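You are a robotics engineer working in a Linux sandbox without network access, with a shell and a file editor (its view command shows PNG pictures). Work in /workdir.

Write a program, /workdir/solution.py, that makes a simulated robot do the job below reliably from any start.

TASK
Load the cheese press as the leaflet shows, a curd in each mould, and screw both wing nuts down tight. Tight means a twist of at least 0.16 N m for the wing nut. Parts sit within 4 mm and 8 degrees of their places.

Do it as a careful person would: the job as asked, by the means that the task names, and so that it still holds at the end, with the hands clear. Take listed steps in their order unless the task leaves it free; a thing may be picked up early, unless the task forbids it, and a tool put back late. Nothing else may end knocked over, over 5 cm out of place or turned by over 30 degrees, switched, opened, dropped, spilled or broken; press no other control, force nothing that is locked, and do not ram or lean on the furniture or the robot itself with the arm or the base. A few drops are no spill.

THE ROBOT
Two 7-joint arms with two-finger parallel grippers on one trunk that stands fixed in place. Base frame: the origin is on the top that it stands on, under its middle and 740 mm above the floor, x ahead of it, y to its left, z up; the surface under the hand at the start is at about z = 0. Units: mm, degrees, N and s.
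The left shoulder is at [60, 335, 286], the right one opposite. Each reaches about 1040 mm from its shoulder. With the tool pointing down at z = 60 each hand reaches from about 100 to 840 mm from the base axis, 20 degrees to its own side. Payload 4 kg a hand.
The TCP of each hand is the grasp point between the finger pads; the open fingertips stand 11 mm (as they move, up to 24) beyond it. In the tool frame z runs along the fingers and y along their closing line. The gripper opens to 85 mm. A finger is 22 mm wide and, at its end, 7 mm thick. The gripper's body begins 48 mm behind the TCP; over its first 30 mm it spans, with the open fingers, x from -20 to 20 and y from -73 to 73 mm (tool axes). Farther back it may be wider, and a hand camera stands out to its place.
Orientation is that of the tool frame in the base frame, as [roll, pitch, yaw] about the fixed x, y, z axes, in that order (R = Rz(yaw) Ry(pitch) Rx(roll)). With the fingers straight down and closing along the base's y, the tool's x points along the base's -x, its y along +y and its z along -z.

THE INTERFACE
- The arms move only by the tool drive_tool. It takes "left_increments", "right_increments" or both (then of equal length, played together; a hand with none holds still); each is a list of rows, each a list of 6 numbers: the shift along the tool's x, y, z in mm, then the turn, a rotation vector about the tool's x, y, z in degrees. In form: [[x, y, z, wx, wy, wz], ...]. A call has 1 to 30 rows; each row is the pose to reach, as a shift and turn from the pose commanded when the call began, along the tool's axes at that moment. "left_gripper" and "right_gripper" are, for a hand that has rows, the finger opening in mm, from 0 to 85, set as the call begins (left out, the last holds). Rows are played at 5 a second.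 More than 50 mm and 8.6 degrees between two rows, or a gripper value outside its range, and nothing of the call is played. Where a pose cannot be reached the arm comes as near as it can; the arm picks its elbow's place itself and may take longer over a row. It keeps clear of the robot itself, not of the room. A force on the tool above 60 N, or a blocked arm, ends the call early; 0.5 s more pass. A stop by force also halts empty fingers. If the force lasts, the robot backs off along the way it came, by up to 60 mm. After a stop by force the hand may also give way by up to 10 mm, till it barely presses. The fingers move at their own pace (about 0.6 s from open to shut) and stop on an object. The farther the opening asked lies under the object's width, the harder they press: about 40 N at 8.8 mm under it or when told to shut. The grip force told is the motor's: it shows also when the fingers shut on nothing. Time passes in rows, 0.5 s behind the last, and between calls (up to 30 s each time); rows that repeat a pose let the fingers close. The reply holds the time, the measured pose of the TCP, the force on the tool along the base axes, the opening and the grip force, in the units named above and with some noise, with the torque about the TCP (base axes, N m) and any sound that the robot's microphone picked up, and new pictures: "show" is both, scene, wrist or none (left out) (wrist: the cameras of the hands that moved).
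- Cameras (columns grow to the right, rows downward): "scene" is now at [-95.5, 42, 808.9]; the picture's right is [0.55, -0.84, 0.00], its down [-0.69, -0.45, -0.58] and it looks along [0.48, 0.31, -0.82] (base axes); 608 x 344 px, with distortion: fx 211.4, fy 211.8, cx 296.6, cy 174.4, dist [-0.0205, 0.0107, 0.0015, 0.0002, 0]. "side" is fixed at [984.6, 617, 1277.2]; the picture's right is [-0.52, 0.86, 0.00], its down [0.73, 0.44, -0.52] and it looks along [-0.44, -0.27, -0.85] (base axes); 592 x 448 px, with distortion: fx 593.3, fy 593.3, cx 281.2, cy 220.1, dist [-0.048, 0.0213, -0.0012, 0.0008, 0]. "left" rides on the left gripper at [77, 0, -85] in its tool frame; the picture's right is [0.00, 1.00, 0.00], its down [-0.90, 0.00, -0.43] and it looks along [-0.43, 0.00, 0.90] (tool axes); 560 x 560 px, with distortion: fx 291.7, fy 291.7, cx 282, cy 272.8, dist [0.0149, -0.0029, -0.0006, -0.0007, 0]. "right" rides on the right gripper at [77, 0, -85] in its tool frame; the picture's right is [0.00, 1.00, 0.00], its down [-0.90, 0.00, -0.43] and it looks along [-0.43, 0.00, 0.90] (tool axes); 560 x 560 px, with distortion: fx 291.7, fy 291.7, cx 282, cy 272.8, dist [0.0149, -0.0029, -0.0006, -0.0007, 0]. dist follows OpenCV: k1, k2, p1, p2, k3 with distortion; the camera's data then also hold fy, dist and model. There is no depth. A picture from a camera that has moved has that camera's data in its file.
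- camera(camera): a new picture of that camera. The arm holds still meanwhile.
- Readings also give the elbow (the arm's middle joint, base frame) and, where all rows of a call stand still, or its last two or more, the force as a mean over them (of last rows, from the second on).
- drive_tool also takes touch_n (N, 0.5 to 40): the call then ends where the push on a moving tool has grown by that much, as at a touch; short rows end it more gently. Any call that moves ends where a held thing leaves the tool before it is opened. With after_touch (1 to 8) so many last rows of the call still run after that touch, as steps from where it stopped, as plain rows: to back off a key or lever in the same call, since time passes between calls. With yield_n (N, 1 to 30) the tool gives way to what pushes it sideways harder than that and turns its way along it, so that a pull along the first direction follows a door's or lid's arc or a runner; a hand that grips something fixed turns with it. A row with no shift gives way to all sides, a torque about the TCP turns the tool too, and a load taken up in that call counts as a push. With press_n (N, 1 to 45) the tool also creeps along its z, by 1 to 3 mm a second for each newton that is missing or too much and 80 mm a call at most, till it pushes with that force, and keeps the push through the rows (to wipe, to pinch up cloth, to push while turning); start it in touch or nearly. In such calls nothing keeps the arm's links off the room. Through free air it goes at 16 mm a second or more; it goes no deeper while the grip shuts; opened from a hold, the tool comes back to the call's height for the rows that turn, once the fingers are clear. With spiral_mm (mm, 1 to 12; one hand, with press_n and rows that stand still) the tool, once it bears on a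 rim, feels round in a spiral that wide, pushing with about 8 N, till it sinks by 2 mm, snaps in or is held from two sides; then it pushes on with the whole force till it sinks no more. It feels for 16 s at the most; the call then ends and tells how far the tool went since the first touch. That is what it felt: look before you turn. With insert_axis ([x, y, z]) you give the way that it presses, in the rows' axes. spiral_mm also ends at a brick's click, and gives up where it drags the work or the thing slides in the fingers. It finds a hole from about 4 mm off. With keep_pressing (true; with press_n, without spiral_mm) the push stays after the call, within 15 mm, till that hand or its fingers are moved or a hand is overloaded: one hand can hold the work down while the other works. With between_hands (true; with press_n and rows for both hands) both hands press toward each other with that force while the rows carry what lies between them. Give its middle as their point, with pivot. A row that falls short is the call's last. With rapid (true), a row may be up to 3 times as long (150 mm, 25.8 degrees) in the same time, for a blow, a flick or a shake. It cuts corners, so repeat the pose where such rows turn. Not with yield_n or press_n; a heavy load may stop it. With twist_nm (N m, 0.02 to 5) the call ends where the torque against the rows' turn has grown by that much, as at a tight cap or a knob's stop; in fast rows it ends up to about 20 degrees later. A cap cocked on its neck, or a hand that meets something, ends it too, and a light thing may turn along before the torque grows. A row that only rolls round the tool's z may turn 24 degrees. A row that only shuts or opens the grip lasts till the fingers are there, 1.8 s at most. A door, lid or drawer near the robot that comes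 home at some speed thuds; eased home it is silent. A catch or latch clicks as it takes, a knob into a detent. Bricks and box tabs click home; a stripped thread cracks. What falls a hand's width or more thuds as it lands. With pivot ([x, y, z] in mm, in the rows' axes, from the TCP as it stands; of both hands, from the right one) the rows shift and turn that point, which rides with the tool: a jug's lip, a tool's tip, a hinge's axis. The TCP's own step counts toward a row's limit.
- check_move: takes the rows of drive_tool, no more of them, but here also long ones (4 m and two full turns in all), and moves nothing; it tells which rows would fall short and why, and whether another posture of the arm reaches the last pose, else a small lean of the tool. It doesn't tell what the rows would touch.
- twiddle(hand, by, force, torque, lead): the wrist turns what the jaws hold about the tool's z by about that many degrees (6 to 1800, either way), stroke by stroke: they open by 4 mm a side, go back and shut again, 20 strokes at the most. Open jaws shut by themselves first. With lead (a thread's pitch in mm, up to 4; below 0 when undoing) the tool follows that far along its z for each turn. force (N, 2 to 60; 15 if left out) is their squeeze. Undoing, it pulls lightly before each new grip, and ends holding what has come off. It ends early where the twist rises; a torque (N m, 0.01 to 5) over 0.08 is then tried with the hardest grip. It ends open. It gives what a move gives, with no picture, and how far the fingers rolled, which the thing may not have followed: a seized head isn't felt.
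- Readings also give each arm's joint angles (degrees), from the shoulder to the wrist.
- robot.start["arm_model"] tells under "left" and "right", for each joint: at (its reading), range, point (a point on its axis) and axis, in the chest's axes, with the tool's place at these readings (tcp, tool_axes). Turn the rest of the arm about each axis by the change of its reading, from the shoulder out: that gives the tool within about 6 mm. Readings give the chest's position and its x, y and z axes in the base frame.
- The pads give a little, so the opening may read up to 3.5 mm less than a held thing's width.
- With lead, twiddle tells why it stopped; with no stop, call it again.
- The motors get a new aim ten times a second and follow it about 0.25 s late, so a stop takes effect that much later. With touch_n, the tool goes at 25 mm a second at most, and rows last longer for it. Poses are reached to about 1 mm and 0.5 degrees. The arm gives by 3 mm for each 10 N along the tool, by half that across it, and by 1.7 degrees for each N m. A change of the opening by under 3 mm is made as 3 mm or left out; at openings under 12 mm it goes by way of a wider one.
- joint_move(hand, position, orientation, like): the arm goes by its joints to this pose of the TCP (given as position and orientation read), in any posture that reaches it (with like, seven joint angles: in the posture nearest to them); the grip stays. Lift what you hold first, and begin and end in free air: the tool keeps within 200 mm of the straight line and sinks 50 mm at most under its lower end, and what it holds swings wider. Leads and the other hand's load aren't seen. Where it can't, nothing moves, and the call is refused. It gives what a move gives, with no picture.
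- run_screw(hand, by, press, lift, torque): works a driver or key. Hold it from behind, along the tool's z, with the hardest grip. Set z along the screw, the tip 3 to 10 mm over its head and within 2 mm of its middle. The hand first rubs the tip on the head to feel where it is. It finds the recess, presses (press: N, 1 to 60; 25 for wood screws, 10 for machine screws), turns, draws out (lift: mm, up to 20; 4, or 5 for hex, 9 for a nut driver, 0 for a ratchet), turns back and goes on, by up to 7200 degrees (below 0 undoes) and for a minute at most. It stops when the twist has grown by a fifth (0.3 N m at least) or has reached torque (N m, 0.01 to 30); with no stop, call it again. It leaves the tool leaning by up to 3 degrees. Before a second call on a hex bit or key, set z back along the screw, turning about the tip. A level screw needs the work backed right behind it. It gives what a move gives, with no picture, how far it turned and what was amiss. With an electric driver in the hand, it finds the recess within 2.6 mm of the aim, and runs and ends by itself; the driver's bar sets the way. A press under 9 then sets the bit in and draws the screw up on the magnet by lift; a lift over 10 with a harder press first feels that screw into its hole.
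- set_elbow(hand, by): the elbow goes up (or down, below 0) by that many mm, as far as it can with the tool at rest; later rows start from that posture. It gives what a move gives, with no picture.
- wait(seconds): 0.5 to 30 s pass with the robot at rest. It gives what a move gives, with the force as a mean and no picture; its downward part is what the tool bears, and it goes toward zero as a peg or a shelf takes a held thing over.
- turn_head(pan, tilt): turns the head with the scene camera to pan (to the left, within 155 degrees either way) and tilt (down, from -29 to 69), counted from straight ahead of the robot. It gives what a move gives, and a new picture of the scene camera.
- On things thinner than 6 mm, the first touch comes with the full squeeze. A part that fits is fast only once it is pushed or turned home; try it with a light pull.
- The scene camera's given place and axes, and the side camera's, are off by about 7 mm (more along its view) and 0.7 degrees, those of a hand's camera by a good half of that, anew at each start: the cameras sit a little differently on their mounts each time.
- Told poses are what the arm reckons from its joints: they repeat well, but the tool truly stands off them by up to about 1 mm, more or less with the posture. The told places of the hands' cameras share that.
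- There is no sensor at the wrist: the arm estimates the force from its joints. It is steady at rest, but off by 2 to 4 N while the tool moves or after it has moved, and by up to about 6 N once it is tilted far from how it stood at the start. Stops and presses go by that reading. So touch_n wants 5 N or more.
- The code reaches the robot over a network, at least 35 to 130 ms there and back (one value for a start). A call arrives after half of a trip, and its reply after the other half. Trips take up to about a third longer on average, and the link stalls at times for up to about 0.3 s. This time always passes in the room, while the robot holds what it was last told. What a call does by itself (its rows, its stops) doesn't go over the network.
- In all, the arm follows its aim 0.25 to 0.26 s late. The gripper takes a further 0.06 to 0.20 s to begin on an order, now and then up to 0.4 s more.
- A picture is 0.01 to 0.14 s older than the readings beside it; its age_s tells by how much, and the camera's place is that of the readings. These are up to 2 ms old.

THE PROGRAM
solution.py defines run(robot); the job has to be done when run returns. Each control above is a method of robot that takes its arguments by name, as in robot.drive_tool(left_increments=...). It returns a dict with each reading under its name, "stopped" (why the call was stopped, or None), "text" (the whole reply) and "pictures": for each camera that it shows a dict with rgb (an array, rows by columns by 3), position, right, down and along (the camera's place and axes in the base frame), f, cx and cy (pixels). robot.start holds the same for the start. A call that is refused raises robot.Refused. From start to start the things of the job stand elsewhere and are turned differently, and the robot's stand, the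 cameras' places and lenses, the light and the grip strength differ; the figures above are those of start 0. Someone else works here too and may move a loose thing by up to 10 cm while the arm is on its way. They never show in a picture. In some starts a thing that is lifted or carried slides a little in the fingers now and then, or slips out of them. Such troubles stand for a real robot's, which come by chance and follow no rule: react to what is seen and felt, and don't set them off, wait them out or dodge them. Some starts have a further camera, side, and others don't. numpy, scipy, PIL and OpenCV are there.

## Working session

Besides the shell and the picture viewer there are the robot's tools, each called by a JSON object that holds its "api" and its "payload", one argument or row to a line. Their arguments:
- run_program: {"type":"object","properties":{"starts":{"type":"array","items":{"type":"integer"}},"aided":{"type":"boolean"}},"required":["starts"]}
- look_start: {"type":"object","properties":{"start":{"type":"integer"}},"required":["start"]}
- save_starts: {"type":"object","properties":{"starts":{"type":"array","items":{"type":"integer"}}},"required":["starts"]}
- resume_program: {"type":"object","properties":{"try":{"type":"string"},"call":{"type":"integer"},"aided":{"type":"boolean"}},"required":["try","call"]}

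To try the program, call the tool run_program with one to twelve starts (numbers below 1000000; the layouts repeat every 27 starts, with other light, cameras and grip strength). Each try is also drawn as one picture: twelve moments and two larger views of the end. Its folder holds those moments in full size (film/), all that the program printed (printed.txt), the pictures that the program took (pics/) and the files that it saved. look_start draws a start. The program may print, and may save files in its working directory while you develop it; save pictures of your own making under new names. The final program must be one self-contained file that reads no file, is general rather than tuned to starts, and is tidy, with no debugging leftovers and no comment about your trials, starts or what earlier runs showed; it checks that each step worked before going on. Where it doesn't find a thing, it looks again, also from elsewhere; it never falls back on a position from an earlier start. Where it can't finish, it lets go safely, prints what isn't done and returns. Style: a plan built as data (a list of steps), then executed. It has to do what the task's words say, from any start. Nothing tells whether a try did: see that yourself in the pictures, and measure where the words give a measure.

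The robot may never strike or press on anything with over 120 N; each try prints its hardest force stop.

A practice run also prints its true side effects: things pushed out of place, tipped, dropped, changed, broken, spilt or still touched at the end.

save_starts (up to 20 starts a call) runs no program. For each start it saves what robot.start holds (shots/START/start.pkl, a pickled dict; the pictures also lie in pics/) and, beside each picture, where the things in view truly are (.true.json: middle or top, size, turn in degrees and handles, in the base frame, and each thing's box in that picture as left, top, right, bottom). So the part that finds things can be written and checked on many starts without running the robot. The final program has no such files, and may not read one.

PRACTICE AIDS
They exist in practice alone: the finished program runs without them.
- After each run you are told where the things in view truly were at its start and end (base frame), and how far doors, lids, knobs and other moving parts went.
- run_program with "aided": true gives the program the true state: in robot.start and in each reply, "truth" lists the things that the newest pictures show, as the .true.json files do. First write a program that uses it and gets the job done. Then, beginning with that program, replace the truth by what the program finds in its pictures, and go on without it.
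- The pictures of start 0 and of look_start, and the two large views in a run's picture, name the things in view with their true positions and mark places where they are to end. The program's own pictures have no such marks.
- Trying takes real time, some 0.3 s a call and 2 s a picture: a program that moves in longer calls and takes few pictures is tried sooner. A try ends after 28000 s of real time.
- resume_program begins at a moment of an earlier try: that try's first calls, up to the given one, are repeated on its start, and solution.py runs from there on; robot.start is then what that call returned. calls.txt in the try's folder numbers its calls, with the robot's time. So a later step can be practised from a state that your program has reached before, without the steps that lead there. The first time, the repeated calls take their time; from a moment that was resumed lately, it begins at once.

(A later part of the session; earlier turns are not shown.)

```bash
cd /workdir && cat src/f_plan.py
```

```text
# ---------------------------------------------------------------- the job as data

@dataclass(frozen=True, eq=False)
class Step:
    """What is done with a part, and where that leaves it on the thing that an earlier step has set."""
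    action: str
    name: str
    kind: Kind
    onto: str
    x: float            # along the thing it goes onto
    z: float            # the part's underside over that thing's
    entry: float = 0.0  # how far over its place it first meets what guides it
    fall: float = 1.0   # how far over its place it is let go; below 0 it is pressed in lightly
    give: float = 2.5   # how much higher than that the hand may come to rest
    push: float = 6.0   # the force with which it is pushed on after it was held up
    jogs: tuple = ()    # how far the open fingers go to and fro, try by try, to shake it down if it hangs
    sure: float = 0.6   # the share of its edges that shows at a glance that it is in place

    def __str__(self):
        return f"{self.action} the {self.name}"

    @property
    def snug(self):
        """Whether the part can perch on a low rim without that being felt."""
        return self.fall < 0

    @property
    def over(self):
        """The height over the point of letting go from which the part is lowered."""
        return self.entry - self.fall + 25


PLAN = [
    Step("fit", "tray", TRAY, "base", 0, 35, entry=9, fall=-1.5, give=6.5, sure=0.65),
    Step("fit", "first mould", MOULD, "tray", -MOULD_X, 4, entry=5, fall=-1.5, give=3.7),
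    Step("fit", "second mould", MOULD, "tray", MOULD_X, 4, entry=5, fall=-1.5, give=3.7),
    Step("fit", "first curd", CURD, "first mould", 0, 4, entry=66, fall=34.5, sure=0.4),
    Step("fit", "second curd", CURD, "second mould", 0, 4, entry=66, fall=34.5, sure=0.4),
    Step("fit", "first follower", FOLLOWER, "first mould", 0, 58, entry=12),
    Step("fit", "second follower", FOLLOWER, "second mould", 0, 58, entry=12),
    Step("fit", "bar", BAR, "base", 0, 141, entry=76, fall=18.5, give=12, push=12, jogs=(7.5, 9, 9, 11, 11)),
    Step("fit", "first spring", SPRING, "base", -ROD_X, 161, entry=56, give=16),
    Step("fit", "second spring", SPRING, "base", ROD_X, 161, entry=56, give=16),
    Step("fit", "first washer", WASHER, "base", -ROD_X, 201, entry=16, give=7, sure=0.7),
    Step("fit", "second washer", WASHER, "base", ROD_X, 201, entry=16, give=7, sure=0.7),
    Step("fit", "first wing nut", NUT, "base", -ROD_X, ROD_TOP - 1, entry=1, sure=0.45),
    Step("tighten", "first wing nut", NUT, "base", -ROD_X, 209, sure=0.45),
    Step("fit", "second wing nut", NUT, "base", ROD_X, ROD_TOP - 1, entry=1, sure=0.45),
    Step("tighten", "second wing nut", NUT, "base", ROD_X, 209, sure=0.45),
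]


@dataclass(frozen=True)
class Hold:
    """The pads close to `shut` on a part this wide, between two heights along its axis."""
    width: float
    shut: float
    low: float
    high: float
    lean: float = 65.0          # how far the hand may lean against the part's axis as it fits it
    sides: tuple = (0.0,)       # how far beside the part's axis the pads meet


UPRIGHT_HOLDS = {
    TRAY: Hold(2.7, 0, 7, 20, 25, (43.6, -43.6)),
    MOULD: Hold(58, 51, 45, 70, 35),
    CURD: Hold(48, 41.7, 35, 54, 25),
    FOLLOWER: Hold(24, 14, 21, 44, 35),
    BAR: Hold(36, 26, 3, 20, 45),
    SPRING: Hold(18, 8, 20, 40),
    WASHER: Hold(28, 18, 1.2, 8, 45),
    NUT: Hold(19, 9, 1.5, 12.5, 4),
}
LYING_HOLDS = {
    MOULD: Hold(58, 51, 30, 46, 0),
    CURD: Hold(48, 41.7, 21, 37, 0),
    FOLLOWER: Hold(24, 14, 24, 38, 0),
    SPRING: Hold(18, 8, 16, 32),
    WASHER: Hold(28, 18, 0, 8, 0),
    NUT: Hold(48, 38, 11, 27, 0),
}
SELF_RIGHTING = {MOULD: 15, CURD: 15, FOLLOWER: 30, WASHER: 30}
PITCH, START_TURN, STROKE, WING_PLAY = 1.5, 270.0, 208.0, 28.0
LEAST_TWIST, TIGHT = 0.16, 0.45
STRADDLE, CLEAR_OF_WINGS = 25.0, 62.0


# ---------------------------------------------------------------- planning

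FIRST_LOOK, HOVER, LIFT, SAG = 120.0, 55.0, 25.0, 10.0
PADS = 18
CAMERA = np.array([[77, 0, -85], [-0.43, 0, 0.9]])
LEANS = (0, 12, -12, 24, -24, -35, 35, 45, -45, 55, 62)


def hand_balls(opening):
    """Balls (x, y, z, radius) that cover the hand, in the tool's axes; the first PADS are the fingertips."""
    y, tip = opening / 2, fingertip(opening)
    pads = [(x, y + 3.5, tip - z, 3.5) for x in (-7.5, 0, 7.5) for z in (3.5, 11, 19)]
    finger = [(x, *ball) for x in (-5, 5) for ball in
              [(y + 8, tip - 29, 8), (y + 18, tip - 45, 12), (y / 2 + 36, tip / 2 - 58, 16), (53, -66, 18)]]
    finger += [(x, y / 2 + 12, tip / 2 - 60, 8) for x in (-12, 12)]
    body = [(0, y, -70, 22) for y in (-18, 18)] + [(0, 0, -100, 38), (0, 0, -130, 38)]
    body += [(0, 0, z, 47) for z in (-165, -205, -250, -300)]
    body += [(48, 0, -100, 16), (72, 0, -92, 20), (87, 0, -92, 20), (-38, 0, -90, 20), (-38, 0, -106, 20)]
    body += [(x, y, -146, 20) for x in (45, 70) for y in (-28, 0, 28)]
    mirror = np.array([1, -1, 1, 1])
    return np.r_[pads, pads * mirror, finger, finger * mirror, body]


def hand_over_table(pose, opening):
    """How far the hand could still go down."""
    balls = hand_balls(opening)
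    return (carry(pose, balls[:, :3])[:, 2] - balls[:, 3] - np.where(np.arange(len(balls)) < PADS, 0.5, 3.5)).min()


def pad_place(lean, low, high, width):
    """Where the TCP is, ahead and up from a part's axis, when leaning pads cover it best from low to high."""
    x, z = np.meshgrid(np.linspace(-11, 11, 12), fingertip(width) - np.linspace(0, 30, 31))
    c, s = np.cos(np.radians(lean)), np.sin(np.radians(lean))
    ahead, up = x * c + z * s, x * s - z * c
    height = low - up.min()
    return -ahead[height + up <= high].mean(), height


def lying_grip(part, point, heading, lean, width):
    """Where the TCP is when the pads cover this point of a lying part."""
    low = max(point[2] - 9, part.corners[:, 2].min() + 1.2)
    forward, height = pad_place(lean, low, max(2 * point[2] - low, low + 2), width)
    return np.r_[(point + forward * level(heading))[:2], height]


@dataclass
class Grasp:
    arm: Arm
    part: Thing
    pose: np.ndarray
    held: np.ndarray        # the part's pose in the tool's axes
    hold: Hold
    opening: float
    cost: float = 0.0

    @property
    def lean(self):
        """The tool's lean when the part stands upright."""
        return float(np.degrees(np.arctan2(self.held[0, 2], -self.held[2, 2])))

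    @property
    def load(self):
        """The part, with its place told in the tool's axes."""
        return Thing(self.part.kind, self.held)

    @property
    def release(self):
        return max(15, self.hold.width + 9)

    @property
    def depth(self):
        """From how high the fingers go down beside the part."""
        return self.part.corners[:, 2].max() - self.pose[2, 3] + fingertip(self.opening) + 10

    def following(self, before):
        """The grasp for the part as it is seen now, planned when it was thought to lie at `before`."""
        old, new = replace(self.part, pose=before), self.part
        pointer = 2 if 50 < new.tilt < 150 else 0
        yaw = wrap(bearing(new.pose[:3, pointer]) - bearing(before[:3, pointer])) if pointer or new.kind.period else 0
        if np.linalg.norm(new.middle - old.middle) > 6 or abs(yaw) > 12 or old.axis @ new.axis < 0.97:
            raise Trouble("it lies otherwise than was thought")
        return replace(self, pose=nudged(self.pose, old.middle, np.r_[new.middle - old.middle, 0, 0, yaw]))


@dataclass
class Carry:
    """A grasp, and the tool pose at which the part is then let go: at its place if final, else on the table."""
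    grasp: Grasp
    goal: np.ndarray
    cost: float
    final: bool
    dragged: bool = False


def cheapest(options):
    return min(filter(None, options), key=lambda option: option.cost, default=None)


@contextmanager
def supposing(thing, pose):
    before, thing.pose = thing.pose, pose
    try:
        yield
    finally:
        thing.pose = before


class Planner:
    """Finds grasps, places and ways that the arms can reach without touching anything."""

    def __init__(self, scene, arms):
        self.scene, self.arms, self.shunned = scene, arms, []

    def shun(self, arm, pose):
        self.shunned.append((arm, pose))

    def balls(self, arm, poses, opening):
        hand = hand_balls(opening)
        wrist, elbow = arm.wrist(poses), arm.posture(poses)[1]
        forearm = wrist[:, None] + np.linspace(0.2, 1, 5)[:, None] * (elbow - wrist)[:, None]
        upper_arm = elbow[:, None] + np.array([[0.22], [0.44]]) * (arm.shoulder - elbow)[:, None]
        centres = np.einsum("nij,mj->nmi", poses[:, :3, :3], hand[:, :3]) + poses[:, None, :3, 3]
        return np.concatenate([centres, forearm, upper_arm], 1), np.r_[hand[:, 3], 48, 48, 51, 56, 64, 62, 60]

    def room(self, arm, poses, opening, ignore=(), load=None, ignore_pads=(), margin=0.0):
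        """For each pose, how far the hand and its load stay from everything beyond the least that they need."""
        poses = np.asarray(poses)
        centres, radii = self.balls(arm, poses.reshape(-1, 4, 4), opening)
        needs = radii + np.where(np.arange(len(radii)) < PADS, 0.3, 3.0)
        if load is not None:
            points, flat = carry(load.pose, load.kind.feelers), poses.reshape(-1, 4, 4)
            centres = np.concatenate([centres, np.einsum("nij,mj->nmi", flat[:, :3, :3], points) + flat[:, None, :3, 3]], 1)
            needs = np.r_[needs, np.zeros(len(points))]
        room = (centres[..., 2] - needs).min(1) - margin
        low, high = centres.min(1) - 90, centres.max(1) + 90
        for thing in self.scene.besides(*ignore):
            corners = thing.corners
            near = np.flatnonzero(((low < corners.max(0)) & (high > corners.min(0))).all(1))
            first, extra = (PADS, -4) if thing in ignore_pads else (0, 5 if thing in self.scene.robot else margin)
            if len(near):
                gaps = thing.distance(centres[near, first:], 90.0) - needs[first:] - extra
                room[near] = np.minimum(room[near], gaps.min(1))
        for other in self.arms:
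            if other is not arm:
                parked = other.parking[None]
                theirs, their_radii = self.balls(other, parked, 85)
                upper_arm = other.shoulder + np.linspace(0, 1, 8)[:, None] * (other.posture(parked)[1][0] - other.shoulder)
                theirs = np.r_[theirs[0, their_radii > 15], upper_arm]
                their_radii = np.r_[their_radii[their_radii > 15], np.full(8, 55)]
                big = np.flatnonzero(needs > 15)
                gaps = np.linalg.norm(centres[:, big, None] - theirs, axis=-1) - needs[big, None] - their_radii - 15
                room = np.minimum(room, gaps.min((1, 2)))
        return np.minimum(room, 40).reshape(poses.shape[:-2])

    def rate(self, arm, poses, opening, lifts, **options):
        """What it costs to come straight down onto each pose; infinite where that can't be done."""
        columns = shifted(poses[:, None], np.array(lifts, float)[:, None] * UP)
        ease = arm.ease(columns).min(1)
        across = np.maximum(0, arm.posture(poses)[0][:, 0] - 72) / 12
        cost = np.where(ease > 0, np.maximum(0, 25 - ease) / 12 + across, np.inf)
        able = np.flatnonzero(ease > 0)
        if len(able):
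            room = self.room(arm, columns[able], opening, **options)
            cost[able] += np.where(room.min(1) > 0, np.maximum(0, 7 - room[:, 1:].min(1)) / 5, np.inf)
        for other, pose in self.shunned:
            if other is arm:
                alike = (np.einsum("nij,ij->n", poses[:, :3, :3], pose[:3, :3]) > 2.8)
                cost += 2.5 * (alike & (np.linalg.norm(poses[:, :2, 3] - pose[:2, 3], axis=1) < 25))
        return cost

    def grasp_at(self, arm, part, heading, lean, spot):
        """The grasp with this heading and lean; the closing fingers set the part square to them."""
        ahead, closing = level(heading), level(heading - 90)
        square = swing(part.axis, unit(part.axis - closing * (part.axis @ closing)))
        pose = part.turned(square).pose
        slant = np.degrees(np.arctan2(pose[:3, 2] @ ahead, pose[2, 2]))
        if part.tilt < 50:
            hold = UPRIGHT_HOLDS[part.kind]
            forward, height = pad_place(lean + slant, hold.low, hold.high, hold.width)
            position = carry(pose, [*spot, height]) + forward * np.cross(pose[:3, 2], closing)
        else:
            hold = LYING_HOLDS[part.kind]
            position = lying_grip(part, carry(pose, [0, 0, (hold.low + hold.high) / 2]), heading, lean, hold.width)
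        tool = tool_pose(position, heading, lean)
        return Grasp(arm, part, tool, inverse(tool) @ pose, hold, min(85, hold.width + (20 if part.kind is TRAY else 15)),
                     (np.linalg.norm(square) / 8) ** 2)

    def headings(self, part):
        if part.kind.period and part.tilt < 50:
            return bearing(part.pose[:3, 0]) + np.array([0, 180])
        around = bearing(part.axis) + np.arange(0, 360, 15)
        return around[np.abs(level(around - 90) @ part.axis) < 0.15]

    def grasps(self, arm, part, leans=LEANS, along=0.0):
        """All grasps of this part that the arm can take, so far along it from its middle."""
        holds = UPRIGHT_HOLDS if part.tilt < 50 else LYING_HOLDS
        if part.kind not in holds or np.linalg.norm(part.middle - arm.shoulder) > 1050:
            return []
        ways = [part, part.reversed()] if part.kind.reversible and part.tilt >= 50 else [part]
        grasps = []
        for way in ways:
            for heading in self.headings(way):
                slant = np.degrees(np.arctan2(way.axis @ level(heading), way.axis[2])) if way.tilt < 50 else 0
                grasps += [replace(self.grasp_at(arm, way, heading, lean - slant, (along, side)), part=part)
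                           for lean in leans for side in holds[part.kind].sides]
        return self.affordable(grasps, part)

    def rough_grasps(self, arm, part):
        """The grasps of a toppled part by its outline, from any side. They serve to take it out into the open."""
        grasps = []
        for twist in range(0, 360, 30) if part.tilt >= 50 or part.kind is NUT else ():
            heading = bearing(part.axis if 30 < part.tilt < 150 else part.pose[:3, 1]) + twist
            across = (part.corners - part.middle) @ level(heading - 90)
            width, middle = np.ptp(across), part.middle + (across.min() + across.max()) / 2 * level(heading - 90)
            hold, options = Hold(width, width - 6 if part.kind is CURD else 0, 0, 0, 0), []
            for lean, ahead in product(LEANS[:9], (0, -4, 4)) if width < 76 else ():
                tool = tool_pose(lying_grip(part, middle + ahead * level(heading), heading, lean, width), heading, lean)
                cost = (4 if twist % 90 else 1.5) + abs(ahead) / 4
                options.append(Grasp(arm, part, tool, inverse(tool) @ part.pose, hold, min(85, width + 15), cost))
            grasps += self.affordable(options, part)
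< truncated lines 308-400 >
...            if best and grasp.cost > best.cost:
                    break
                key = (round(grasp.lean), *np.round(grasp.held[:3, 3]))
                if key not in known:
                    known[key] = self.seatings(step, grasp, part)
                if known[key]:
                    cost, goal = min(((cost + self.travel(arm, grasp.pose, goal), goal) for cost, goal in known[key]),
                                     key=lambda option: option[0])
                    best = cheapest([best, Carry(grasp, goal, grasp.cost + cost, True)])
        return best

    def travel(self, arm, start, end):
        a, b = arm.polar(start), arm.polar(end)
        return np.linalg.norm(end[:2, 3] - start[:2, 3]) / 800 + abs(a[3] - b[3]) / 500

    def free_spots(self, part):
        """Places on the bare table with room for the part and a hand."""
        x, y = np.meshgrid(np.arange(150, 900, 30), np.arange(-750, 750, 30))
        spots = np.r_[np.c_[x.ravel(), y.ravel(), np.full(x.size, 4)], [[*part.middle[:2], 4]]]
        gaps = self.elbow_room(spots, part) - min(part.kind.radius, 50)
        return spots[gaps > 25, :2], gaps[gaps > 25]

    def elbow_room(self, points, part):
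        """How far points just over the table lie from other things and from a strip along its edge."""
        gaps = [thing.distance(points, 150.0) for thing in self.scene.besides(part)]
        return np.min([*gaps, self.scene.on_table(points) - 45], axis=0)

    def settings(self, grasp, part, spot, lying=False):
        """The tool poses that set the held part down at a spot, upright or lying, with their costs."""
        arm, options = grasp.arm, []
        headings = np.arange(0, 360, 15)
        for left in {0, 0 if lying else SELF_RIGHTING.get(part.kind, 0)}:
            lean = np.sign(grasp.lean) * (abs(grasp.lean) - 90 * lying - left)
            if abs(grasp.held[1, 2]) > 0.3:
                lean = heading_and_lean(grasp.pose)[1]
            if abs(lean) > 70 or (left and abs(grasp.lean) < 50):
                continue
            poses = np.array([tool_pose(np.zeros(3), heading, lean) for heading in headings])
            corners = carry(poses[0] @ grasp.held, part.kind.corners)
            fall = max(0, corners[:, 2].min() - hand_over_table(poses[0], grasp.release))
            if fall > (10 if part.kind in SELF_RIGHTING else 0.5):
                continue
            middles = (poses @ grasp.held)[:, :3] @ np.r_[part.kind.middle, 1]
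            poses = shifted(poses, np.c_[spot - middles[:, :2], np.full(len(poses), fall - corners[:, 2].min())])
            cost = self.rate(arm, poses, grasp.release, (0, 8, 20, 38, HOVER), ignore=[part])
            outline = part.kind.edges[::5, 0]
            footprints = np.array([carry(pose @ grasp.held, outline) * [1, 1, 0] + 4 * UP for pose in poses])
            cost[self.elbow_room(footprints.reshape(-1, 3), part).reshape(len(poses), -1).min(1) < 15] = np.inf
            cost += left / 10 + fall / 4 + (lean / 60) ** 2 + np.array([self.travel(arm, grasp.pose, pose) for pose in poses])
            options += [(c, pose) for c, pose in zip(cost, poses) if np.isfinite(c)]
        return sorted(options, key=lambda option: option[0])

    def anywhere(self, grasp):
        """A tool pose that sets the held part down near by, standing or lying."""
        here = replace(grasp, pose=grasp.arm.aim)
        part = Thing(grasp.part.kind, here.pose @ grasp.held)
        for spot in self.handy_spots(part.middle[:2], part, grasp.arm, grasp.arm, 12):
            for lying in (False, True):
                for _, goal in self.settings(here, part, spot, lying)[:1]:
                    return goal
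        raise Trouble("there is no place to set the part down")

    def handy_spots(self, toward, part, giver, taker, count):
        """A few free spots, well apart, that are easy to reach for both arms and lie on the part's way."""
        spots, gaps = self.free_spots(part)
        reach = [np.linalg.norm(spots - arm.shoulder[:2], axis=1) for arm in (giver, taker)]
        way = np.linalg.norm(spots - part.middle[:2], axis=1) + np.linalg.norm(spots - toward, axis=1)
        effort = (way / 800 + np.maximum(0, 70 - gaps) / 30 + np.maximum(0, np.abs(reach[1] - 470) - 130) / 40
                  + np.maximum(0, np.abs(reach[0] - 520) - 170) / 60)
        chosen = []
        for spot in spots[np.argsort(effort)]:
            if len(chosen) < count and all(np.linalg.norm(spot - other) > 70 for other in chosen):
                chosen.append(spot)
        return chosen

    def takers(self, step, part):
        """The arms that could fit the part once they held it upright."""
        model, spot = Thing(part.kind, np.eye(4)), (0, UPRIGHT_HOLDS[part.kind].sides[0])
        return [arm for arm in self.arms
                if any(self.seatings(step, self.grasp_at(arm, model, 0, lean, spot), part) for lean in (0, 24))]

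    def by_table(self, step, part):
        """The best way to stand the part on the table so that it can go to its place from there, or None."""
        best, takers = None, self.takers(step, part)
        for arm in self.arms:
            grasps = sorted(self.grasps(arm, part), key=lambda grasp: -grasp.cost)
            grasps = {round(grasp.lean / 10): grasp for grasp in grasps if abs(grasp.lean) < 70 + SELF_RIGHTING.get(part.kind, 0)}
            grasps = sorted(grasps.values(), key=lambda grasp: grasp.cost + max(0, abs(grasp.lean) - 55) / 8)[:3]
            for taker in takers if grasps else ():
                for number, spot in enumerate(self.handy_spots(self.seat(step)[:2, 3], part, arm, taker, 8)):
                    if not best or number < 2:
                        best = cheapest([best, *(self.stopover(step, part, grasp, spot, taker) for grasp in grasps)])
        return best

    def stopover(self, step, part, grasp, spot, taker):
        for cost, goal in self.settings(grasp, part, spot)[:8 if part.kind.period else 1]:
            with supposing(part, part.kind.resting(UPRIGHT, *spot, bearing((goal @ grasp.held)[:3, 0]))):
                onward = self.direct(step, part, [taker], (0,) if step.kind is NUT else (0, 24))
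            if onward:
                return Carry(grasp, goal, 2 + grasp.cost + cost + onward.cost, False)
        return None

    def aside(self, step, part):
        """The best way to lay the part on its side where it is easy to stand up, or None."""
        best = None
        for arm in self.arms:
            grasps = sorted(self.grasps(arm, part) or self.rough_grasps(arm, part), key=lambda grasp: grasp.cost)
            for grasp in [grasp for grasp in grasps if part.tilt < 135 or abs(grasp.lean) < 140][:3]:
                for number, spot in enumerate(self.handy_spots(self.seat(step)[:2, 3], part, arm, arm, 8)):
                    if best and number > 1:
                        break
                    for cost, goal in self.settings(grasp, part, spot, lying=True)[::2]:
                        if not best or 5 + grasp.cost + cost < best.cost:
                            with supposing(part, goal @ grasp.held):
                                onward = [next_grasp.cost + cost for taker in self.arms
                                          for next_grasp in self.grasps(taker, part, (-35, 35)) if abs(next_grasp.lean) < 60
                                          for cost, _ in self.settings(next_grasp, part, spot)[:1]]
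                            best = cheapest([best, onward and Carry(grasp, goal, 4 + grasp.cost + cost + min(onward), False)])
        return best

    def by_dragging(self, step, part):
        """The best way to draw a long part over the table by one end till it can be taken by its middle, or None."""
        ends = part.kind.corners[:, 0].max() * np.array([-0.75, -0.5, 0.5, 0.75]) if part.kind in (TRAY, BAR) else ()
        grasps = [cheapest(self.grasps(arm, part, LEANS[:9], along)) for arm in self.arms for along in ends]
        best, outline = None, carry(part.pose, part.kind.edges[:, 0]) * [1, 1, 0] + 4 * UP
        least = min(10, self.elbow_room(outline, part).min() - 1)
        for length, way, yaw in product((50, 90, 140), range(0, 360, 30), (0, -18, 18, -36, 36)):
            move, drags = nudged(np.eye(4), part.middle, np.r_[length * level(way), yaw * UP]), []
            for grasp in filter(None, grasps):
                poses = np.array(straight(grasp.pose, move @ grasp.pose, 15, 4))
                swept = np.concatenate([carry(pose @ inverse(grasp.pose), outline) for pose in poses])
                if self.elbow_room(swept, part).min() > least:
                    cost = self.rate(grasp.arm, poses, grasp.release, (0, HOVER), ignore=[part]).max()
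                    drags.append(Carry(grasp, poses[-1], 4 + grasp.cost + cost + length / 200, False, True))
            drag = cheapest(drags)
            if drag and drag.cost < (best.cost if best else np.inf):
                with supposing(part, move @ part.pose):
                    onward = [replace(grasp, cost=grasp.cost + 4) for arm in self.arms for grasp in self.grasps(arm, part)]
                    onward = cheapest([*onward, self.direct(step, part)])
                best = cheapest([best, onward and replace(drag, cost=drag.cost + onward.cost)])
        return best

    def into_the_open(self, step, part):
        """The best way to take the part, as it lies, to a spot with more room round it, or None."""
        options = []
        for grasp in filter(None, (cheapest(self.grasps(arm, part) + self.rough_grasps(arm, part)) for arm in self.arms)):
            for spot in self.handy_spots(self.seat(step)[:2, 3], part, grasp.arm, grasp.arm, 4):
                shift = np.r_[spot - part.middle[:2], -part.corners[:, 2].min()]
                goals = np.array([nudged(grasp.pose, part.middle, np.r_[shift, yaw * UP]) for yaw in range(0, 360, 30)])
                cost = self.rate(grasp.arm, goals, grasp.release, (0, 8, 20, 38, HOVER), ignore=[part])
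                if np.isfinite(cost.min()) and np.linalg.norm(shift) > 50:
                    options.append(Carry(grasp, goals[cost.argmin()], 12 + grasp.cost + cost.min(), False))
                    break
        return cheapest(options)

    def choose(self, step, parts):
        """What to do next with one of these parts, or None."""
        for _ in range(6):
            best = None
            for way in (self.direct, self.by_table, self.aside, self.by_dragging, self.into_the_open):
                best = cheapest([best, *(way(step, part) for part in parts)])
                if best and best.cost < (5 if way == self.direct else 11):
                    break
            if not best or self.passable(step, best):
                return best
        return None

    def passable(self, step, option):
        """Whether the arm gets to the grasp and on from there. If not, these poses are shunned from now on."""
        grasp, arm = option.grasp, option.grasp.arm
        try:
            self.route(arm, arm.parking, shifted(grasp.pose, HOVER * UP), grasp.opening)
            if not option.dragged:
                over = shifted(option.goal, (step.over if option.final else LIFT) * UP)
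                self.route(arm, shifted(grasp.pose, LIFT * UP), over, grasp.hold.width, grasp.load, [grasp.part])
            return True
        except Blocked:
            self.shun(arm, grasp.pose)
            self.shun(arm, option.goal)
            return False

    def route(self, arm, start, end, opening, load=None, ignore=()):
        """Poses from start to end: straight up, round the shoulder no higher than is needed, and straight down."""
        tops = [thing.corners[:, 2].max() for thing in self.scene.loose(TRAY, BAR, *SMALL_PARTS) if thing not in ignore]
        hanging = 25 if load is None else -(carry(start @ load.pose, load.kind.corners)[:, 2].min() - start[2, 3])
        floor = min(max(tops, default=25), 75) + 20 + hanging
        middle = (start[:3, 3] + end[:3, 3]) / 2
        sidesteps = [[shifted(end, 150 * level(way))] for way in range(0, 360, 45)]
        sidesteps += [[shifted(start, 150 * level(way))] for way in range(0, 360, 90)]
        detours = [[arm.from_polar([radius, bearing(middle - arm.shoulder), middle[2], twist, 0])]
                   for radius in (430, 300, 600) for twist in (0, 90, -90)]
        detours += [[shifted(start, 150 * level(a)), shifted(end, 170 * level(b))]
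                    for a in range(0, 360, 90) for b in range(0, 360, 60)]
        best, least = None, np.inf
        for number, stops in enumerate([[]] + sidesteps + detours):
            if best is not None and number > len(sidesteps) + 1:
                break
            corners = [start, *stops, end]
            way = np.array([start] + [pose for a, b in zip(corners, corners[1:]) for pose in arm.arc(a, b, 24, 7.6)])
            way[:, 2, 3] = floor if load is not None else np.maximum(floor, np.linspace(start[2, 3], end[2, 3], len(way)))
            if len(way) > least:
                continue
            poses = self.lifted(arm, way, start, end, opening, load, ignore)
            if poses is not None:
                cost = len(way) + np.maximum(0, poses[:, 2, 3] - way[0, 2, 3]).sum() / (60 if load is not None else 400)
                if cost < least:
                    best, least = poses, cost
                if not stops and (load is None or poses[:, 2, 3].max() < max(floor, end[2, 3]) + 45):
                    break
        if best is None:
            raise Blocked("there is no free way for the arm")
        return list(best)

    def lifted(self, arm, way, start, end, opening, load, ignore):
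        """The way, raised over what stands in it and joined to its start and end, or None."""
        margin, sag = (14, 0) if load is None else (8, SAG)
        heights, waiting = np.full(len(way), np.nan), np.arange(len(way))
        for lift in np.arange(0, 330, 15):
            poses = shifted(way[waiting], lift * UP)
            free = arm.ease(poses) > 0
            if free.any():
                free[free] = self.room(arm, shifted(poses[free], -sag * UP), opening, ignore, load, margin=margin) > 0
            heights[waiting[free]], waiting = poses[free, 2, 3], waiting[~free]
            if not len(waiting):
                break
        else:
            return None
        heights = np.lib.stride_tricks.sliding_window_view(np.pad(heights, 1, "edge"), 3).max(1)
        if load is not None:
            heights = np.minimum(np.maximum.accumulate(heights), np.maximum.accumulate(heights[::-1])[::-1])
        way = shifted(way, (heights - way[:, 2, 3])[:, None] * UP)
        ends = [start, *way, end]
        poses = np.array([pose for a, b in zip(ends, ends[1:]) for pose in straight(a, b, 30, 8.3)])
        room = self.room(arm, np.r_[poses, [start]], opening, ignore, load)
        return poses if arm.ease(poses).min() > min(0, arm.ease(start)) - 2 and room.min() > min(0, room[-1]) - 1 else None
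```

```bash
cd /workdir && cut -c1-190 runs/041_start128/log.txt | head -50
```

```text
[41 p18 75s] survey 18 [] [array([ 1.8,  3.5, -2.1]), array([-4.1,  0.2, -1.5]), array([-2.1,  1.1, -5.8])]
[41 p18 75s] ===== fit the tray
[41 p18 75s] plan left [257.4 483.2  10. ] tilt 0 hl [150.9  12. ] final hl [70.5 12. ] 1.43
[46 p19 101s]  refine whey tray 0.95 [-0.4 -0.1  0. ] tilt 0.00 err [-0.9  0.1 -0. ] ttilt 0 dyaw 0.0
[48 p20 103s]  refine whey tray 0.93 [ 0.3  0.1 -0. ] tilt 0.00 err [-0.7  0.2 -0. ] ttilt 0 dyaw 0.0
[57 p20 112s]  picked w 2.90 F 37.90 strain 14.51
[63 p21 122s]  hold 0.21 0.37 0.27 0.00 d [-2.8  0.8 13.3] rot [-4.8  0.5 -1. ] err [-94.9  -8.  -12.5] ttilt 1 dyaw 0.3
[63 p21 122s]  press True 0.63/0.63 0.63/0.63 press base d [ 0.5 -0.8] err [-0.4 -0.5  0. ] ttilt 0 dyaw 0.4
[65 p22 124s]  hold 0.23 0.40 0.28 0.00 d [-2.7  1.5 13.1] rot [-5.4  0.1 -1.1] err [-94.7  -7.5 -18.3] ttilt 6 dyaw -0.6
[65 p22 124s]  press True 0.63/0.63 0.62/0.62 press base d [-0.2 -0. ] err [-0.6 -0.5  0. ] ttilt 0 dyaw 0.4
[67 p23 125s]  hold 0.25 0.49 0.27 0.00 d [-3.5  2.5 18.2] rot [-5.5  0.5 -1.1] err [-97.2  -6.4 -28.3] ttilt 11 dyaw -0.8
[67 p23 125s]  press True 0.63/0.63 0.63/0.63 press base d [0.3 0.5] err [-0.3  0.   0. ] ttilt 0 dyaw 0.4
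[73 p23 132s]  lower {'slowly': 10} 0.00 F [-1.9, 1.0, 2.1]
[75 p23 140s]  lower {'slowly': 5} 0.00 F [-1.0, 1.0, -1.4]
[78 p24 143s]  press True 0.69/0.69 0.70/0.70 press base d [-0.2 -0.2] err [-0.5 -0.2  0. ] ttilt 0 dyaw 0.4
[78 p24 143s]  seated 1 0.10 [ 0.2 -0.1  0. ] err [-108.3    0.7   12. ] ttilt 23 dyaw -9.9
[85 p26 152s]  press True 0.82/0.82 0.82/0.82 press base d [-0.2  0.1] err [-0.8 -0.1  0. ] ttilt 0 dyaw 0.4
[85 p26 152s]  seated 3 0.13 [ 0.3 -0.2 -0. ] err [-108.4    0.7   12. ] ttilt 23 dyaw -9.9
[85 p26 152s]  askew 0.18 [-1.9  2.1  4.5] 22.56
[102 p29 190s]  search whey tray 3 160 None
[134 p34 260s]  search whey tray 8 330 None
[175 p51 330s]  search whey tray 25 900 None
[223 p73 407s]  search whey tray 47 900 None
[223 p73 407s] PRINT Stopped: the whey tray was not found. Not done: fit the tray, fit the first mould, fit the second mould, fit the first curd, fit the second curd, fit the first follower,
[224 p73 417s] END cpu 48.76
```

```bash
cd /workdir && cat src/b_arm.py; cat cg.py; python cg.py 041 | cut -c1-220
```

```text
# ---------------------------------------------------------------- the arms

LEFT_THE_TOOL = "left the tool"


class Link:
    """The robot, with its latest readings."""

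    def __init__(self, robot):
        self.robot, self.reply = robot, robot.start

    def call(self, name, **arguments):
        try:
            reply = getattr(self.robot, name)(**arguments)
        except self.robot.Refused as refusal:
            raise Trouble(f"{name} was refused: {refusal}") from None
        if "left_position" in reply:
            self.reply = reply
        return reply


class Arm:
    """One arm: what it can reach with its elbow up, and checked moves."""

    def __init__(self, link, side):
        self.link, self.side, self.mirror = link, side, 1 if side == "left" else -1
        start = link.robot.start
        model = start["arm_model"][side]
        points = np.array(model["point"]) + start["chest position"]
        self.shoulder = np.array([points[0, 0], points[0, 1], points[1, 2]])
        self.upper = np.linalg.norm(points[3] - points[1])
        self.fore = np.linalg.norm(points[5] - points[3])
        self.hand = np.linalg.norm(np.array(model["tcp"]) + start["chest position"] - points[5])
        self.aim, self.opening, self.soft = self.pose, 85.0, False
        self.blind = np.percentile(start["pictures"][side]["rgb"], 72) > 228      # its camera's picture is washed out
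        self.parking = self.from_polar([310, self.mirror * 45, 350, -self.mirror * 30, 0])

    def reading(self, name):
        return self.link.reply[f"{self.side}_{name}"]

    @property
    def pose(self):
        rotation = Rotation.from_euler("xyz", self.reading("orientation"), degrees=True).as_matrix()
        return pose_of(self.reading("position"), rotation)

    @property
    def width(self):
        return self.reading("gripper_width")

    def wrist(self, poses):
        return poses[..., :3, 3] - self.hand * poses[..., :3, 2]

    def posture(self, poses):
        """Joint angles and elbow places with the elbow up, and the distance from shoulder to wrist."""
        out = self.wrist(poses) - self.shoulder
        span, azimuth = np.linalg.norm(out, axis=-1), bearing(out)
        a, b = self.upper, self.fore
        lift = np.arccos(np.clip((a * a + span ** 2 - b * b) / (2 * a * span), -1, 1))
        pitch = np.arccos(out[..., 2] / span) - lift
        bend = np.arccos(np.clip((span ** 2 - a * a - b * b) / (2 * a * b), -1, 1))
        ahead, slope = level(azimuth), (pitch + bend)[..., None]
        elbow = self.shoulder + a * (ahead * np.sin(pitch)[..., None] + UP * np.cos(pitch)[..., None])
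        forearm = np.stack([ahead * np.cos(slope) - UP * np.sin(slope), level(azimuth + 90),
                            ahead * np.sin(slope) + UP * np.cos(slope)], -2)
        m = forearm @ poses[..., :3, :3]
        joints = [-self.mirror * np.radians(azimuth), pitch, np.zeros_like(pitch), bend,
                  self.mirror * np.arctan2(m[..., 1, 2], m[..., 0, 2]), np.arccos(np.clip(m[..., 2, 2], -1, 1)),
                  self.mirror * np.arctan2(-m[..., 2, 1], m[..., 2, 0])]
        return np.degrees(np.stack(joints, -1)), elbow, span

    def ease(self, poses):
        """How far the poses lie inside the arm's limits, in degrees or the like; below 0 is out of reach."""
        joints, _, span = self.posture(poses)
        joints = np.abs(joints)
        radius = np.linalg.norm((self.wrist(poses) - self.shoulder)[..., :2], axis=-1)
        return np.min([(span - 250) / 2, (self.upper + self.fore - 6 - span) / 2, (radius - 130) / 2,
                       135 - joints[..., 0], 140 - joints[..., 4], 113 - joints[..., 5], joints[..., 5] - 8,
                       160 - joints[..., 6]], axis=0)

    def nearest(self, poses):
        """Which of the poses the hand is nearest to."""
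        return (np.abs(np.array(poses) - self.pose) @ [100, 100, 100, 1]).sum(1).argmin()

    def rows(self, poses):
        steps = inverse(self.aim) @ np.array(poses)
        return np.hstack([steps[:, :3, 3], Rotation.from_matrix(steps[:, :3, :3]).as_rotvec(degrees=True)])

    def play(self, poses, opening=None, rest=1, **options):
        """Drives through the poses. Returns why the move was stopped, or None."""
        poses, false_alarms = list(poses) + [poses[-1]] * rest, 0
        if opening is not None:
            self.opening = options[f"{self.side}_gripper"] = float(opening)
        while poses:
            rows = self.rows(poses[:30])
            wide = np.flatnonzero(np.linalg.norm(rows[:, 3:], axis=1) > 170)
            count = wide[0] if len(wide) else len(rows)
            reply = self.link.call("drive_tool", **{f"{self.side}_increments": rows[:count].tolist()}, **options)
            options.pop(f"{self.side}_gripper", None)
            if reply["stopped"]:
                self.aim, false_alarms = self.pose, false_alarms + 1
                if not (self.soft and LEFT_THE_TOOL in reply["stopped"] and false_alarms < 12 and self.grips()):
                    return reply["stopped"]
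                here = self.nearest(poses[:count])
                poses = straight(self.aim, poses[here]) + poses[here + 1:]
                continue
            self.aim, poses = poses[count - 1], poses[count:]
            missed = np.linalg.norm(self.pose[:3, 3] - self.aim[:3, 3])
            if "press_n" in options:
                self.aim = shifted(self.aim, self.aim[:3, 2] * (inverse(self.aim) @ self.pose)[2, 3])
            elif missed > 6 + np.linalg.norm(rows[count - 1, :3]) / 100 or angle_between(self.pose[:3, :3], self.aim[:3, :3]) > 4:
                self.aim = self.pose
                return f"the {self.side} arm fell short by {missed:.0f} mm"
        return None

    def follow(self, poses, opening=None, **options):
        """Drives through the poses, which is expected to go without a stop."""
        stopped = self.play(poses, opening, **options)
        if stopped:
            raise (Dropped if LEFT_THE_TOOL in stopped else Trouble)(stopped)

    def cruise(self, poses, opening=None):
        """Follows a long way in stages, making up for the hand's drift and the elbow's sag. Backs off if it is held up."""
        way = np.array([self.aim, *poses])
        for stage in np.array_split(way[1:], int(np.ceil(len(poses) / 14))):
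            stopped = self.play(stage, opening)
            if stopped and LEFT_THE_TOOL in stopped:
                raise Dropped(stopped)
            if stopped:
                self.play(straight(self.aim, way[max(0, self.nearest(way) - 2)], 15), touch_n=15)
                raise Blocked(stopped)
            drift = self.pose[:3, 3] - self.aim[:3, 3]
            if np.linalg.norm(drift) > 1.5:
                self.aim = shifted(self.aim, drift)
            opening, sag = None, self.posture(self.aim)[1][2] - self.reading("elbow")[2]
            if sag > 15:
                with suppress(Trouble):
                    self.link.call("set_elbow", hand=self.side, by=float(sag))

    def move(self, pose, step=45.0, opening=None):
        self.follow(straight(self.aim, pose, step), opening)

    def grip(self, opening):
        self.soft = False
        self.play([self.aim], opening)

    def grip_softly(self, opening):
        """Shuts the fingers on a soft thing as they begin to rise, so that they don't knead it on the table."""
        self.soft = True
        self.play(straight(self.aim, shifted(self.aim, 8 * UP), 2), opening)

    def grips(self):
        """Whether the fingers press on something. On a soft thing they can quiver, and are given time to calm down."""
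        for _ in range(10 * self.soft):
            before = np.array([self.width, self.reading("grasp_force")])
            self.link.call("wait", seconds=0.5)
            if np.abs(before - [self.width, self.reading("grasp_force")]).max() < 0.8:
                break
        return self.reading("grasp_force") > 0.5 and self.width > 1.2

    def roll(self, by, step, **options):
        """Turns the hand about its own axis. Returns why that was stopped, or None."""
        count = max(1, int(np.ceil(abs(by) / step)))
        return self.play([self.aim @ pose_of(rotation=turn(by * (i + 1) / count * UP)) for i in range(count)], **options)

    def settle(self, within=0.4):
        """Takes up what friction leaves between the aim and the hand."""
        goal = self.aim
        for _ in range(3):
            miss = goal[:3, 3] - self.pose[:3, 3]
            twist = Rotation.from_matrix(goal[:3, :3] @ self.pose[:3, :3].T).as_rotvec(degrees=True)
            if np.linalg.norm(miss) < within and np.linalg.norm(twist) < within:
                break
            self.follow([pose_of(goal[:3, 3] + 0.7 * miss, turn(0.7 * twist) @ goal[:3, :3])], rest=0)
            self.aim = goal

    def checked(self, poses):
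        """The poses, unless the robot says that it cannot follow them from where it stands."""
        keep = np.unique(np.linspace(0, len(poses) - 1, min(len(poses), 30)).round().astype(int))
        rows = self.rows([poses[i] for i in keep])
        verdict = ""
        if np.linalg.norm(rows[:, 3:], axis=1).max() < 170:
            with suppress(Trouble):
                verdict = self.link.call("check_move", **{f"{self.side}_increments": rows.tolist()})["text"]
        if "fall short" in verdict:
            raise Blocked(f"the {self.side} arm cannot follow its way")
        return poses

    def strain(self):
        """How far the arm's posture has strayed from the one with the elbow up, in degrees."""
        return np.abs(np.array(self.reading("joint angles")) - self.posture(self.aim)[0]).max()

    def swing_to(self, pose):
        """Goes by the joints to a pose high in free air and ends with the elbow up."""
        orientation = Rotation.from_matrix(pose[:3, :3]).as_euler("xyz", degrees=True)
        self.link.call("joint_move", hand=self.side, position=pose[:3, 3].tolist(),
                       orientation=orientation.tolist(), like=self.posture(pose)[0].tolist())
        self.aim = self.pose

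    def polar(self, pose):
        """A pose as wrist radius, wrist azimuth, TCP height, heading from the azimuth, and lean."""
        out = self.wrist(pose) - self.shoulder
        heading, lean = heading_and_lean(pose)
        return np.array([np.hypot(*out[:2]), bearing(out), pose[2, 3], wrap(heading - bearing(out)), lean])

    def from_polar(self, values):
        radius, azimuth, height, twist, lean = np.moveaxis(np.asarray(values, float), -1, 0)
        poses = np.zeros(radius.shape + (4, 4))
        poses[..., :3, :3], poses[..., 3, 3] = tool_axes(azimuth + twist, lean), 1
        poses[..., :3, 3] = self.shoulder + radius[..., None] * level(azimuth) + self.hand * poses[..., :3, 2]
        poses[..., 2, 3] = height
        return poses

    def arc(self, start, end, step=45.0, turn_step=7.8):
        """Poses from start to end that swing round the shoulder, so that the wrist doesn't wind up."""
        a, b = self.polar(start), self.polar(end)
        fine = self.from_polar(a + np.linspace(0, 1, 61)[:, None] * (b - a))
        turned = Rotation.from_matrix(fine[1:, :3, :3] @ fine[:-1, :3, :3].transpose(0, 2, 1)).magnitude()
        effort = np.maximum(np.linalg.norm(np.diff(fine[:, :3, 3], axis=0), axis=1) / step, np.degrees(turned) / turn_step)
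        done = np.r_[0, np.cumsum(effort + 1e-6)]
        count = int(np.ceil(done[-1]))
        shares = np.interp(np.arange(1, count + 1) / count * done[-1], done, np.linspace(0, 1, 61))
        return list(self.from_polar(a + shares[:, None] * (b - a)))


import pickle,glob,sys
for r in sorted(glob.glob('runs/0[2-9]*/trail.pkl')):
    if len(sys.argv)>1 and not any(a in r for a in sys.argv[1:]): continue
    T=pickle.load(open(r,'rb')); o=[]
    for i,t in enumerate(T):
        for s in('left','right'):
            g=t['args'].get(s+'_gripper')
            if g is not None and 39<g<42.5:
                j=i+1; F=[]
                while j<len(T) and T[j]['args'].get(s+'_gripper') is None:
                    if s+'_grasp_force' in T[j]: F.append(T[j][s+'_grasp_force'])
                    j+=1
                o.append(f"{i+1}{s[0]}{g}:{t[s+'_gripper_width']}/{t[s+'_grasp_force']}"+(f"[{min(F)},{max(F)}]" if F else ''))
    print(r[5:-10].replace('_start','_'),*o)
041_124 243l41.7:42.8/2.5[2.9,3.5] 273l41.7:42.3/3.8[3.1,3.9] 580l42.0:42.3/0.0[0.1,0.1]
041_126 194l41.7:43.2/3.4[2.3,3.3] 227l41.7:44.5/7.1[2.6,3.5] 264l41.7:42.8/2.9[2.8,3.8] 292r41.7:43.2/2.9[2.4,3.6] 640r42.0:41.9/0.0[0.1,0.1] 708l42.0:41.9/0.1[0.1,0.1]
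041_127 192l41.7:42.8/3.1[2.4,3.6] 222l41.7:42.8/2.7[2.5,3.6] 634r42.0:42.4/0.0[0.1,0.1] 931r39.00000000000006:38.7/0.1[0.0,0.1]
041_128
041_129
041_130 288l41.7:36.0/13.9[1.0,1.9] 322l41.7:43.2/2.9[2.5,3.5] 628r42.0:42.5/0.1[0.1,0.1]
041_131
041_132 252l41.7:43.3/3.0[2.6,3.3] 289r41.7:42.8/2.9[3.0,3.3] 323r41.7:43.3/2.7[2.3,3.0] 347r41.7:42.8/3.0[2.7,3.7]
041_133 201l41.7:42.9/2.9[2.6,3.0] 238l41.7:42.9/3.4[2.7,3.3] 272l41.7:42.9/2.8[2.1,3.0] 310l41.7:44.2/7.2[2.2,3.3] 343r41.7:42.9/3.0[2.0,3.2] 851l42.0:41.9/0.1[0.2,0.2] 913r42.0:41.6/0.0[0.1,0.1]
041_134 296r41.7:42.8/3.3[2.6,3.3] 329l41.7:42.1/4.2[3.6,4.5]
```

```bash
cd /workdir && sed -n 306,402p src/f_plan.py; ls runs/041_start130; cat runs/041_start130/*.txt | grep -i -E "broke|curd" | tail -8 | cut -c1-250
```

```text
                options.append(Grasp(arm, part, tool, inverse(tool) @ part.pose, hold, min(85, width + 15), cost))
            grasps += self.affordable(options, part)
        return grasps

    def affordable(self, grasps, part):
        """Adds to each grasp what its pose costs, and narrows the opening where room is scarce."""
        if not grasps:
            return []
        arm, hold, opening = grasps[0].arm, grasps[0].hold, grasps[0].opening
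        poses = np.array([grasp.pose for grasp in grasps])
        cost = self.rate(arm, poses, opening, (0, 6, 15, 32, HOVER), ignore_pads=[part])
        tight = np.flatnonzero(np.isinf(cost))
        if len(tight):
            cost[tight] = 1 + self.rate(arm, poses[tight], hold.width + 7, (0, 6, 15, 32, HOVER), ignore_pads=[part])
        able = np.flatnonzero(np.isfinite(cost))
        if len(able):
            cost[able[self.room(arm, poses[able], hold.width, ignore_pads=[part]) < 0]] = np.inf
        return [replace(grasp, opening=hold.width + 7 if i in tight else opening,
                        cost=grasp.cost + cost[i] + (heading_and_lean(grasp.pose)[1] / 40) ** 2 + 2 * arm.blind)
                for i, grasp in enumerate(grasps) if np.isfinite(cost[i])]

    def seat(self, step):
        """The pose that the step's part is to take."""
        under = self.scene.placed[step.onto].pose
        return pose_of(carry(under, [step.x, 0, step.z]), turn(bearing(under[:3, 0]) * UP))

    def seatings(self, step, grasp, part):
        """The tool poses that set the held part at its place, with their costs, the best first."""
        if abs(grasp.lean) > grasp.hold.lean:
            return []
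        arm, seat = grasp.arm, shifted(self.seat(step), step.fall * UP)
        yaws = np.arange(0, 360, 180 if step.kind in (TRAY, BAR) else 10)
        poses = np.array([seat @ pose_of(rotation=turn(yaw * UP)) @ inverse(grasp.held) for yaw in yaws])
        cost = self.rate(arm, poses, grasp.release, np.r_[0, np.arange(8, step.over, 16), step.over], ignore=[part])
        if step.kind is NUT:
            cost += [0 if np.isfinite(c) and self.can_turn(arm, pose, START_TURN) else np.inf for pose, c in zip(poses, cost)]
        cost += ((grasp.lean - 8) / 35) ** 2 + 7 * arm.blind
        return [(cost[i], poses[i]) for i in np.argsort(cost) if np.isfinite(cost[i])]

    def aimed(self, step, grasp, like):
        """The tool pose nearest to a planned one that sets the part, as it is held now, at its place."""
        seat = shifted(self.seat(step), step.fall * UP)
        yaw = bearing((like @ grasp.held)[:3, 0]) - bearing(seat[:3, 0])
        if step.kind in (TRAY, BAR):
            yaw = 180 * round(yaw / 180)
        return seat @ pose_of(rotation=turn(yaw * UP)) @ inverse(grasp.held)

    def can_turn(self, arm, pose, by):
        """Whether the hand can turn this far clockwise from the pose, within the wrist's range."""
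        turned = np.array([pose @ pose_of(rotation=turn(angle * UP)) for angle in np.linspace(0, by, 13)])
        return arm.ease(turned).min() > 0 and self.room(arm, turned, CLEAR_OF_WINGS, self.scene.of(NUT)).min() > 0

    def turning_start(self, place, first):
        """An arm that can work a nut at this place, and the heading at which its strokes begin."""
        for arm in sorted(self.arms, key=lambda arm: arm is not first):
            start = bearing(place - arm.shoulder) + 140
            if self.can_turn(arm, tool_pose(place, start), 280):
                return arm, start
        raise Trouble("no arm can turn the nut")

    def headroom(self, arm, pose, opening, most):
        """How far the hand can go straight up from the pose, up to the given height."""
        lifts = np.linspace(0, max(most, 0), 13)
        poses = shifted(pose, lifts[:, None] * UP)
        room, ease = self.room(arm, poses, opening), arm.ease(poses)
        free = (room > min(2, room[0]) - 1) & (ease > min(3, ease[0]) - 1)
        return lifts[np.cumprod(free).sum() - 1]

    def lookout(self, grasp):
        """The pose high over a grasp from which its part is first looked at."""
        arm = grasp.arm
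        for height in np.arange(self.headroom(arm, grasp.pose, grasp.opening, FIRST_LOOK), HOVER, -25):
            with suppress(Blocked):
                return self.route(arm, arm.parking, shifted(grasp.pose, height * UP), grasp.opening)[-1]
        return shifted(grasp.pose, HOVER * UP)

    def viewpoints(self, point, first, height):
        """Arms and tool poses at this height whose cameras look at the point, the handiest first."""
        options = []
        for arm in (arm for arm in self.arms if not arm.blind):
            poses = np.array([tool_pose(np.zeros(3), heading, lean) for heading in range(0, 360, 20) for lean in (0, 20, 45)])
            camera, along = poses[:, :3, :3] @ CAMERA[0], poses[:, :3, :3] @ CAMERA[1]
            poses[:, :3, 3] = point - camera + along * ((height + camera[:, 2] - point[2]) / along[:, 2])[:, None]
            for pose, cost in zip(poses, self.rate(arm, poses, 85, (-15, 0, 15))):
                if np.isfinite(cost):
                    options.append((cost + self.travel(arm, arm.aim, pose) + (arm is not first), arm, pose))
        return [option[1:] for option in sorted(options, key=lambda option: option[0])]

    def direct(self, step, part, arms=None, leans=LEANS):
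        """The best way to take the part straight to its place, or None."""
        best = None
        for arm in arms or self.arms:
            known = {}
            for grasp in sorted(self.grasps(arm, part, leans), key=lambda grasp: grasp.cost):
                if best and grasp.cost > best.cost:
                    break
                key = (round(grasp.lean), *np.round(grasp.held[:3, 3]))
calls.txt
film
film.png
log.txt
pics
printed.txt
solution.py
states.pkl
trail.pkl
[278 p51 500s] ===== fit the first curd
[282 p52 507s]  refine curd 0.80 [-0.2 -0.2 -0. ] tilt 0.00 err [-0.2 -0.   0. ] ttilt 0
[284 p53 509s]  refine curd 0.75 [ 0.  -0.5  0. ] tilt 0.00 err [-0.2 -0.3  0. ] ttilt 0
[310 p56 544s] ===== fit the second curd
[314 p57 551s]  refine curd 0.66 [-0.5  0.1 -0. ] tilt 0.00 err [-1.2 -0.5  0. ] ttilt 0
[316 p58 553s]  refine curd 0.61 [ 0.4 -0.1  0. ] tilt 0.00 err [-0.6 -0.2  0. ] ttilt 0
```

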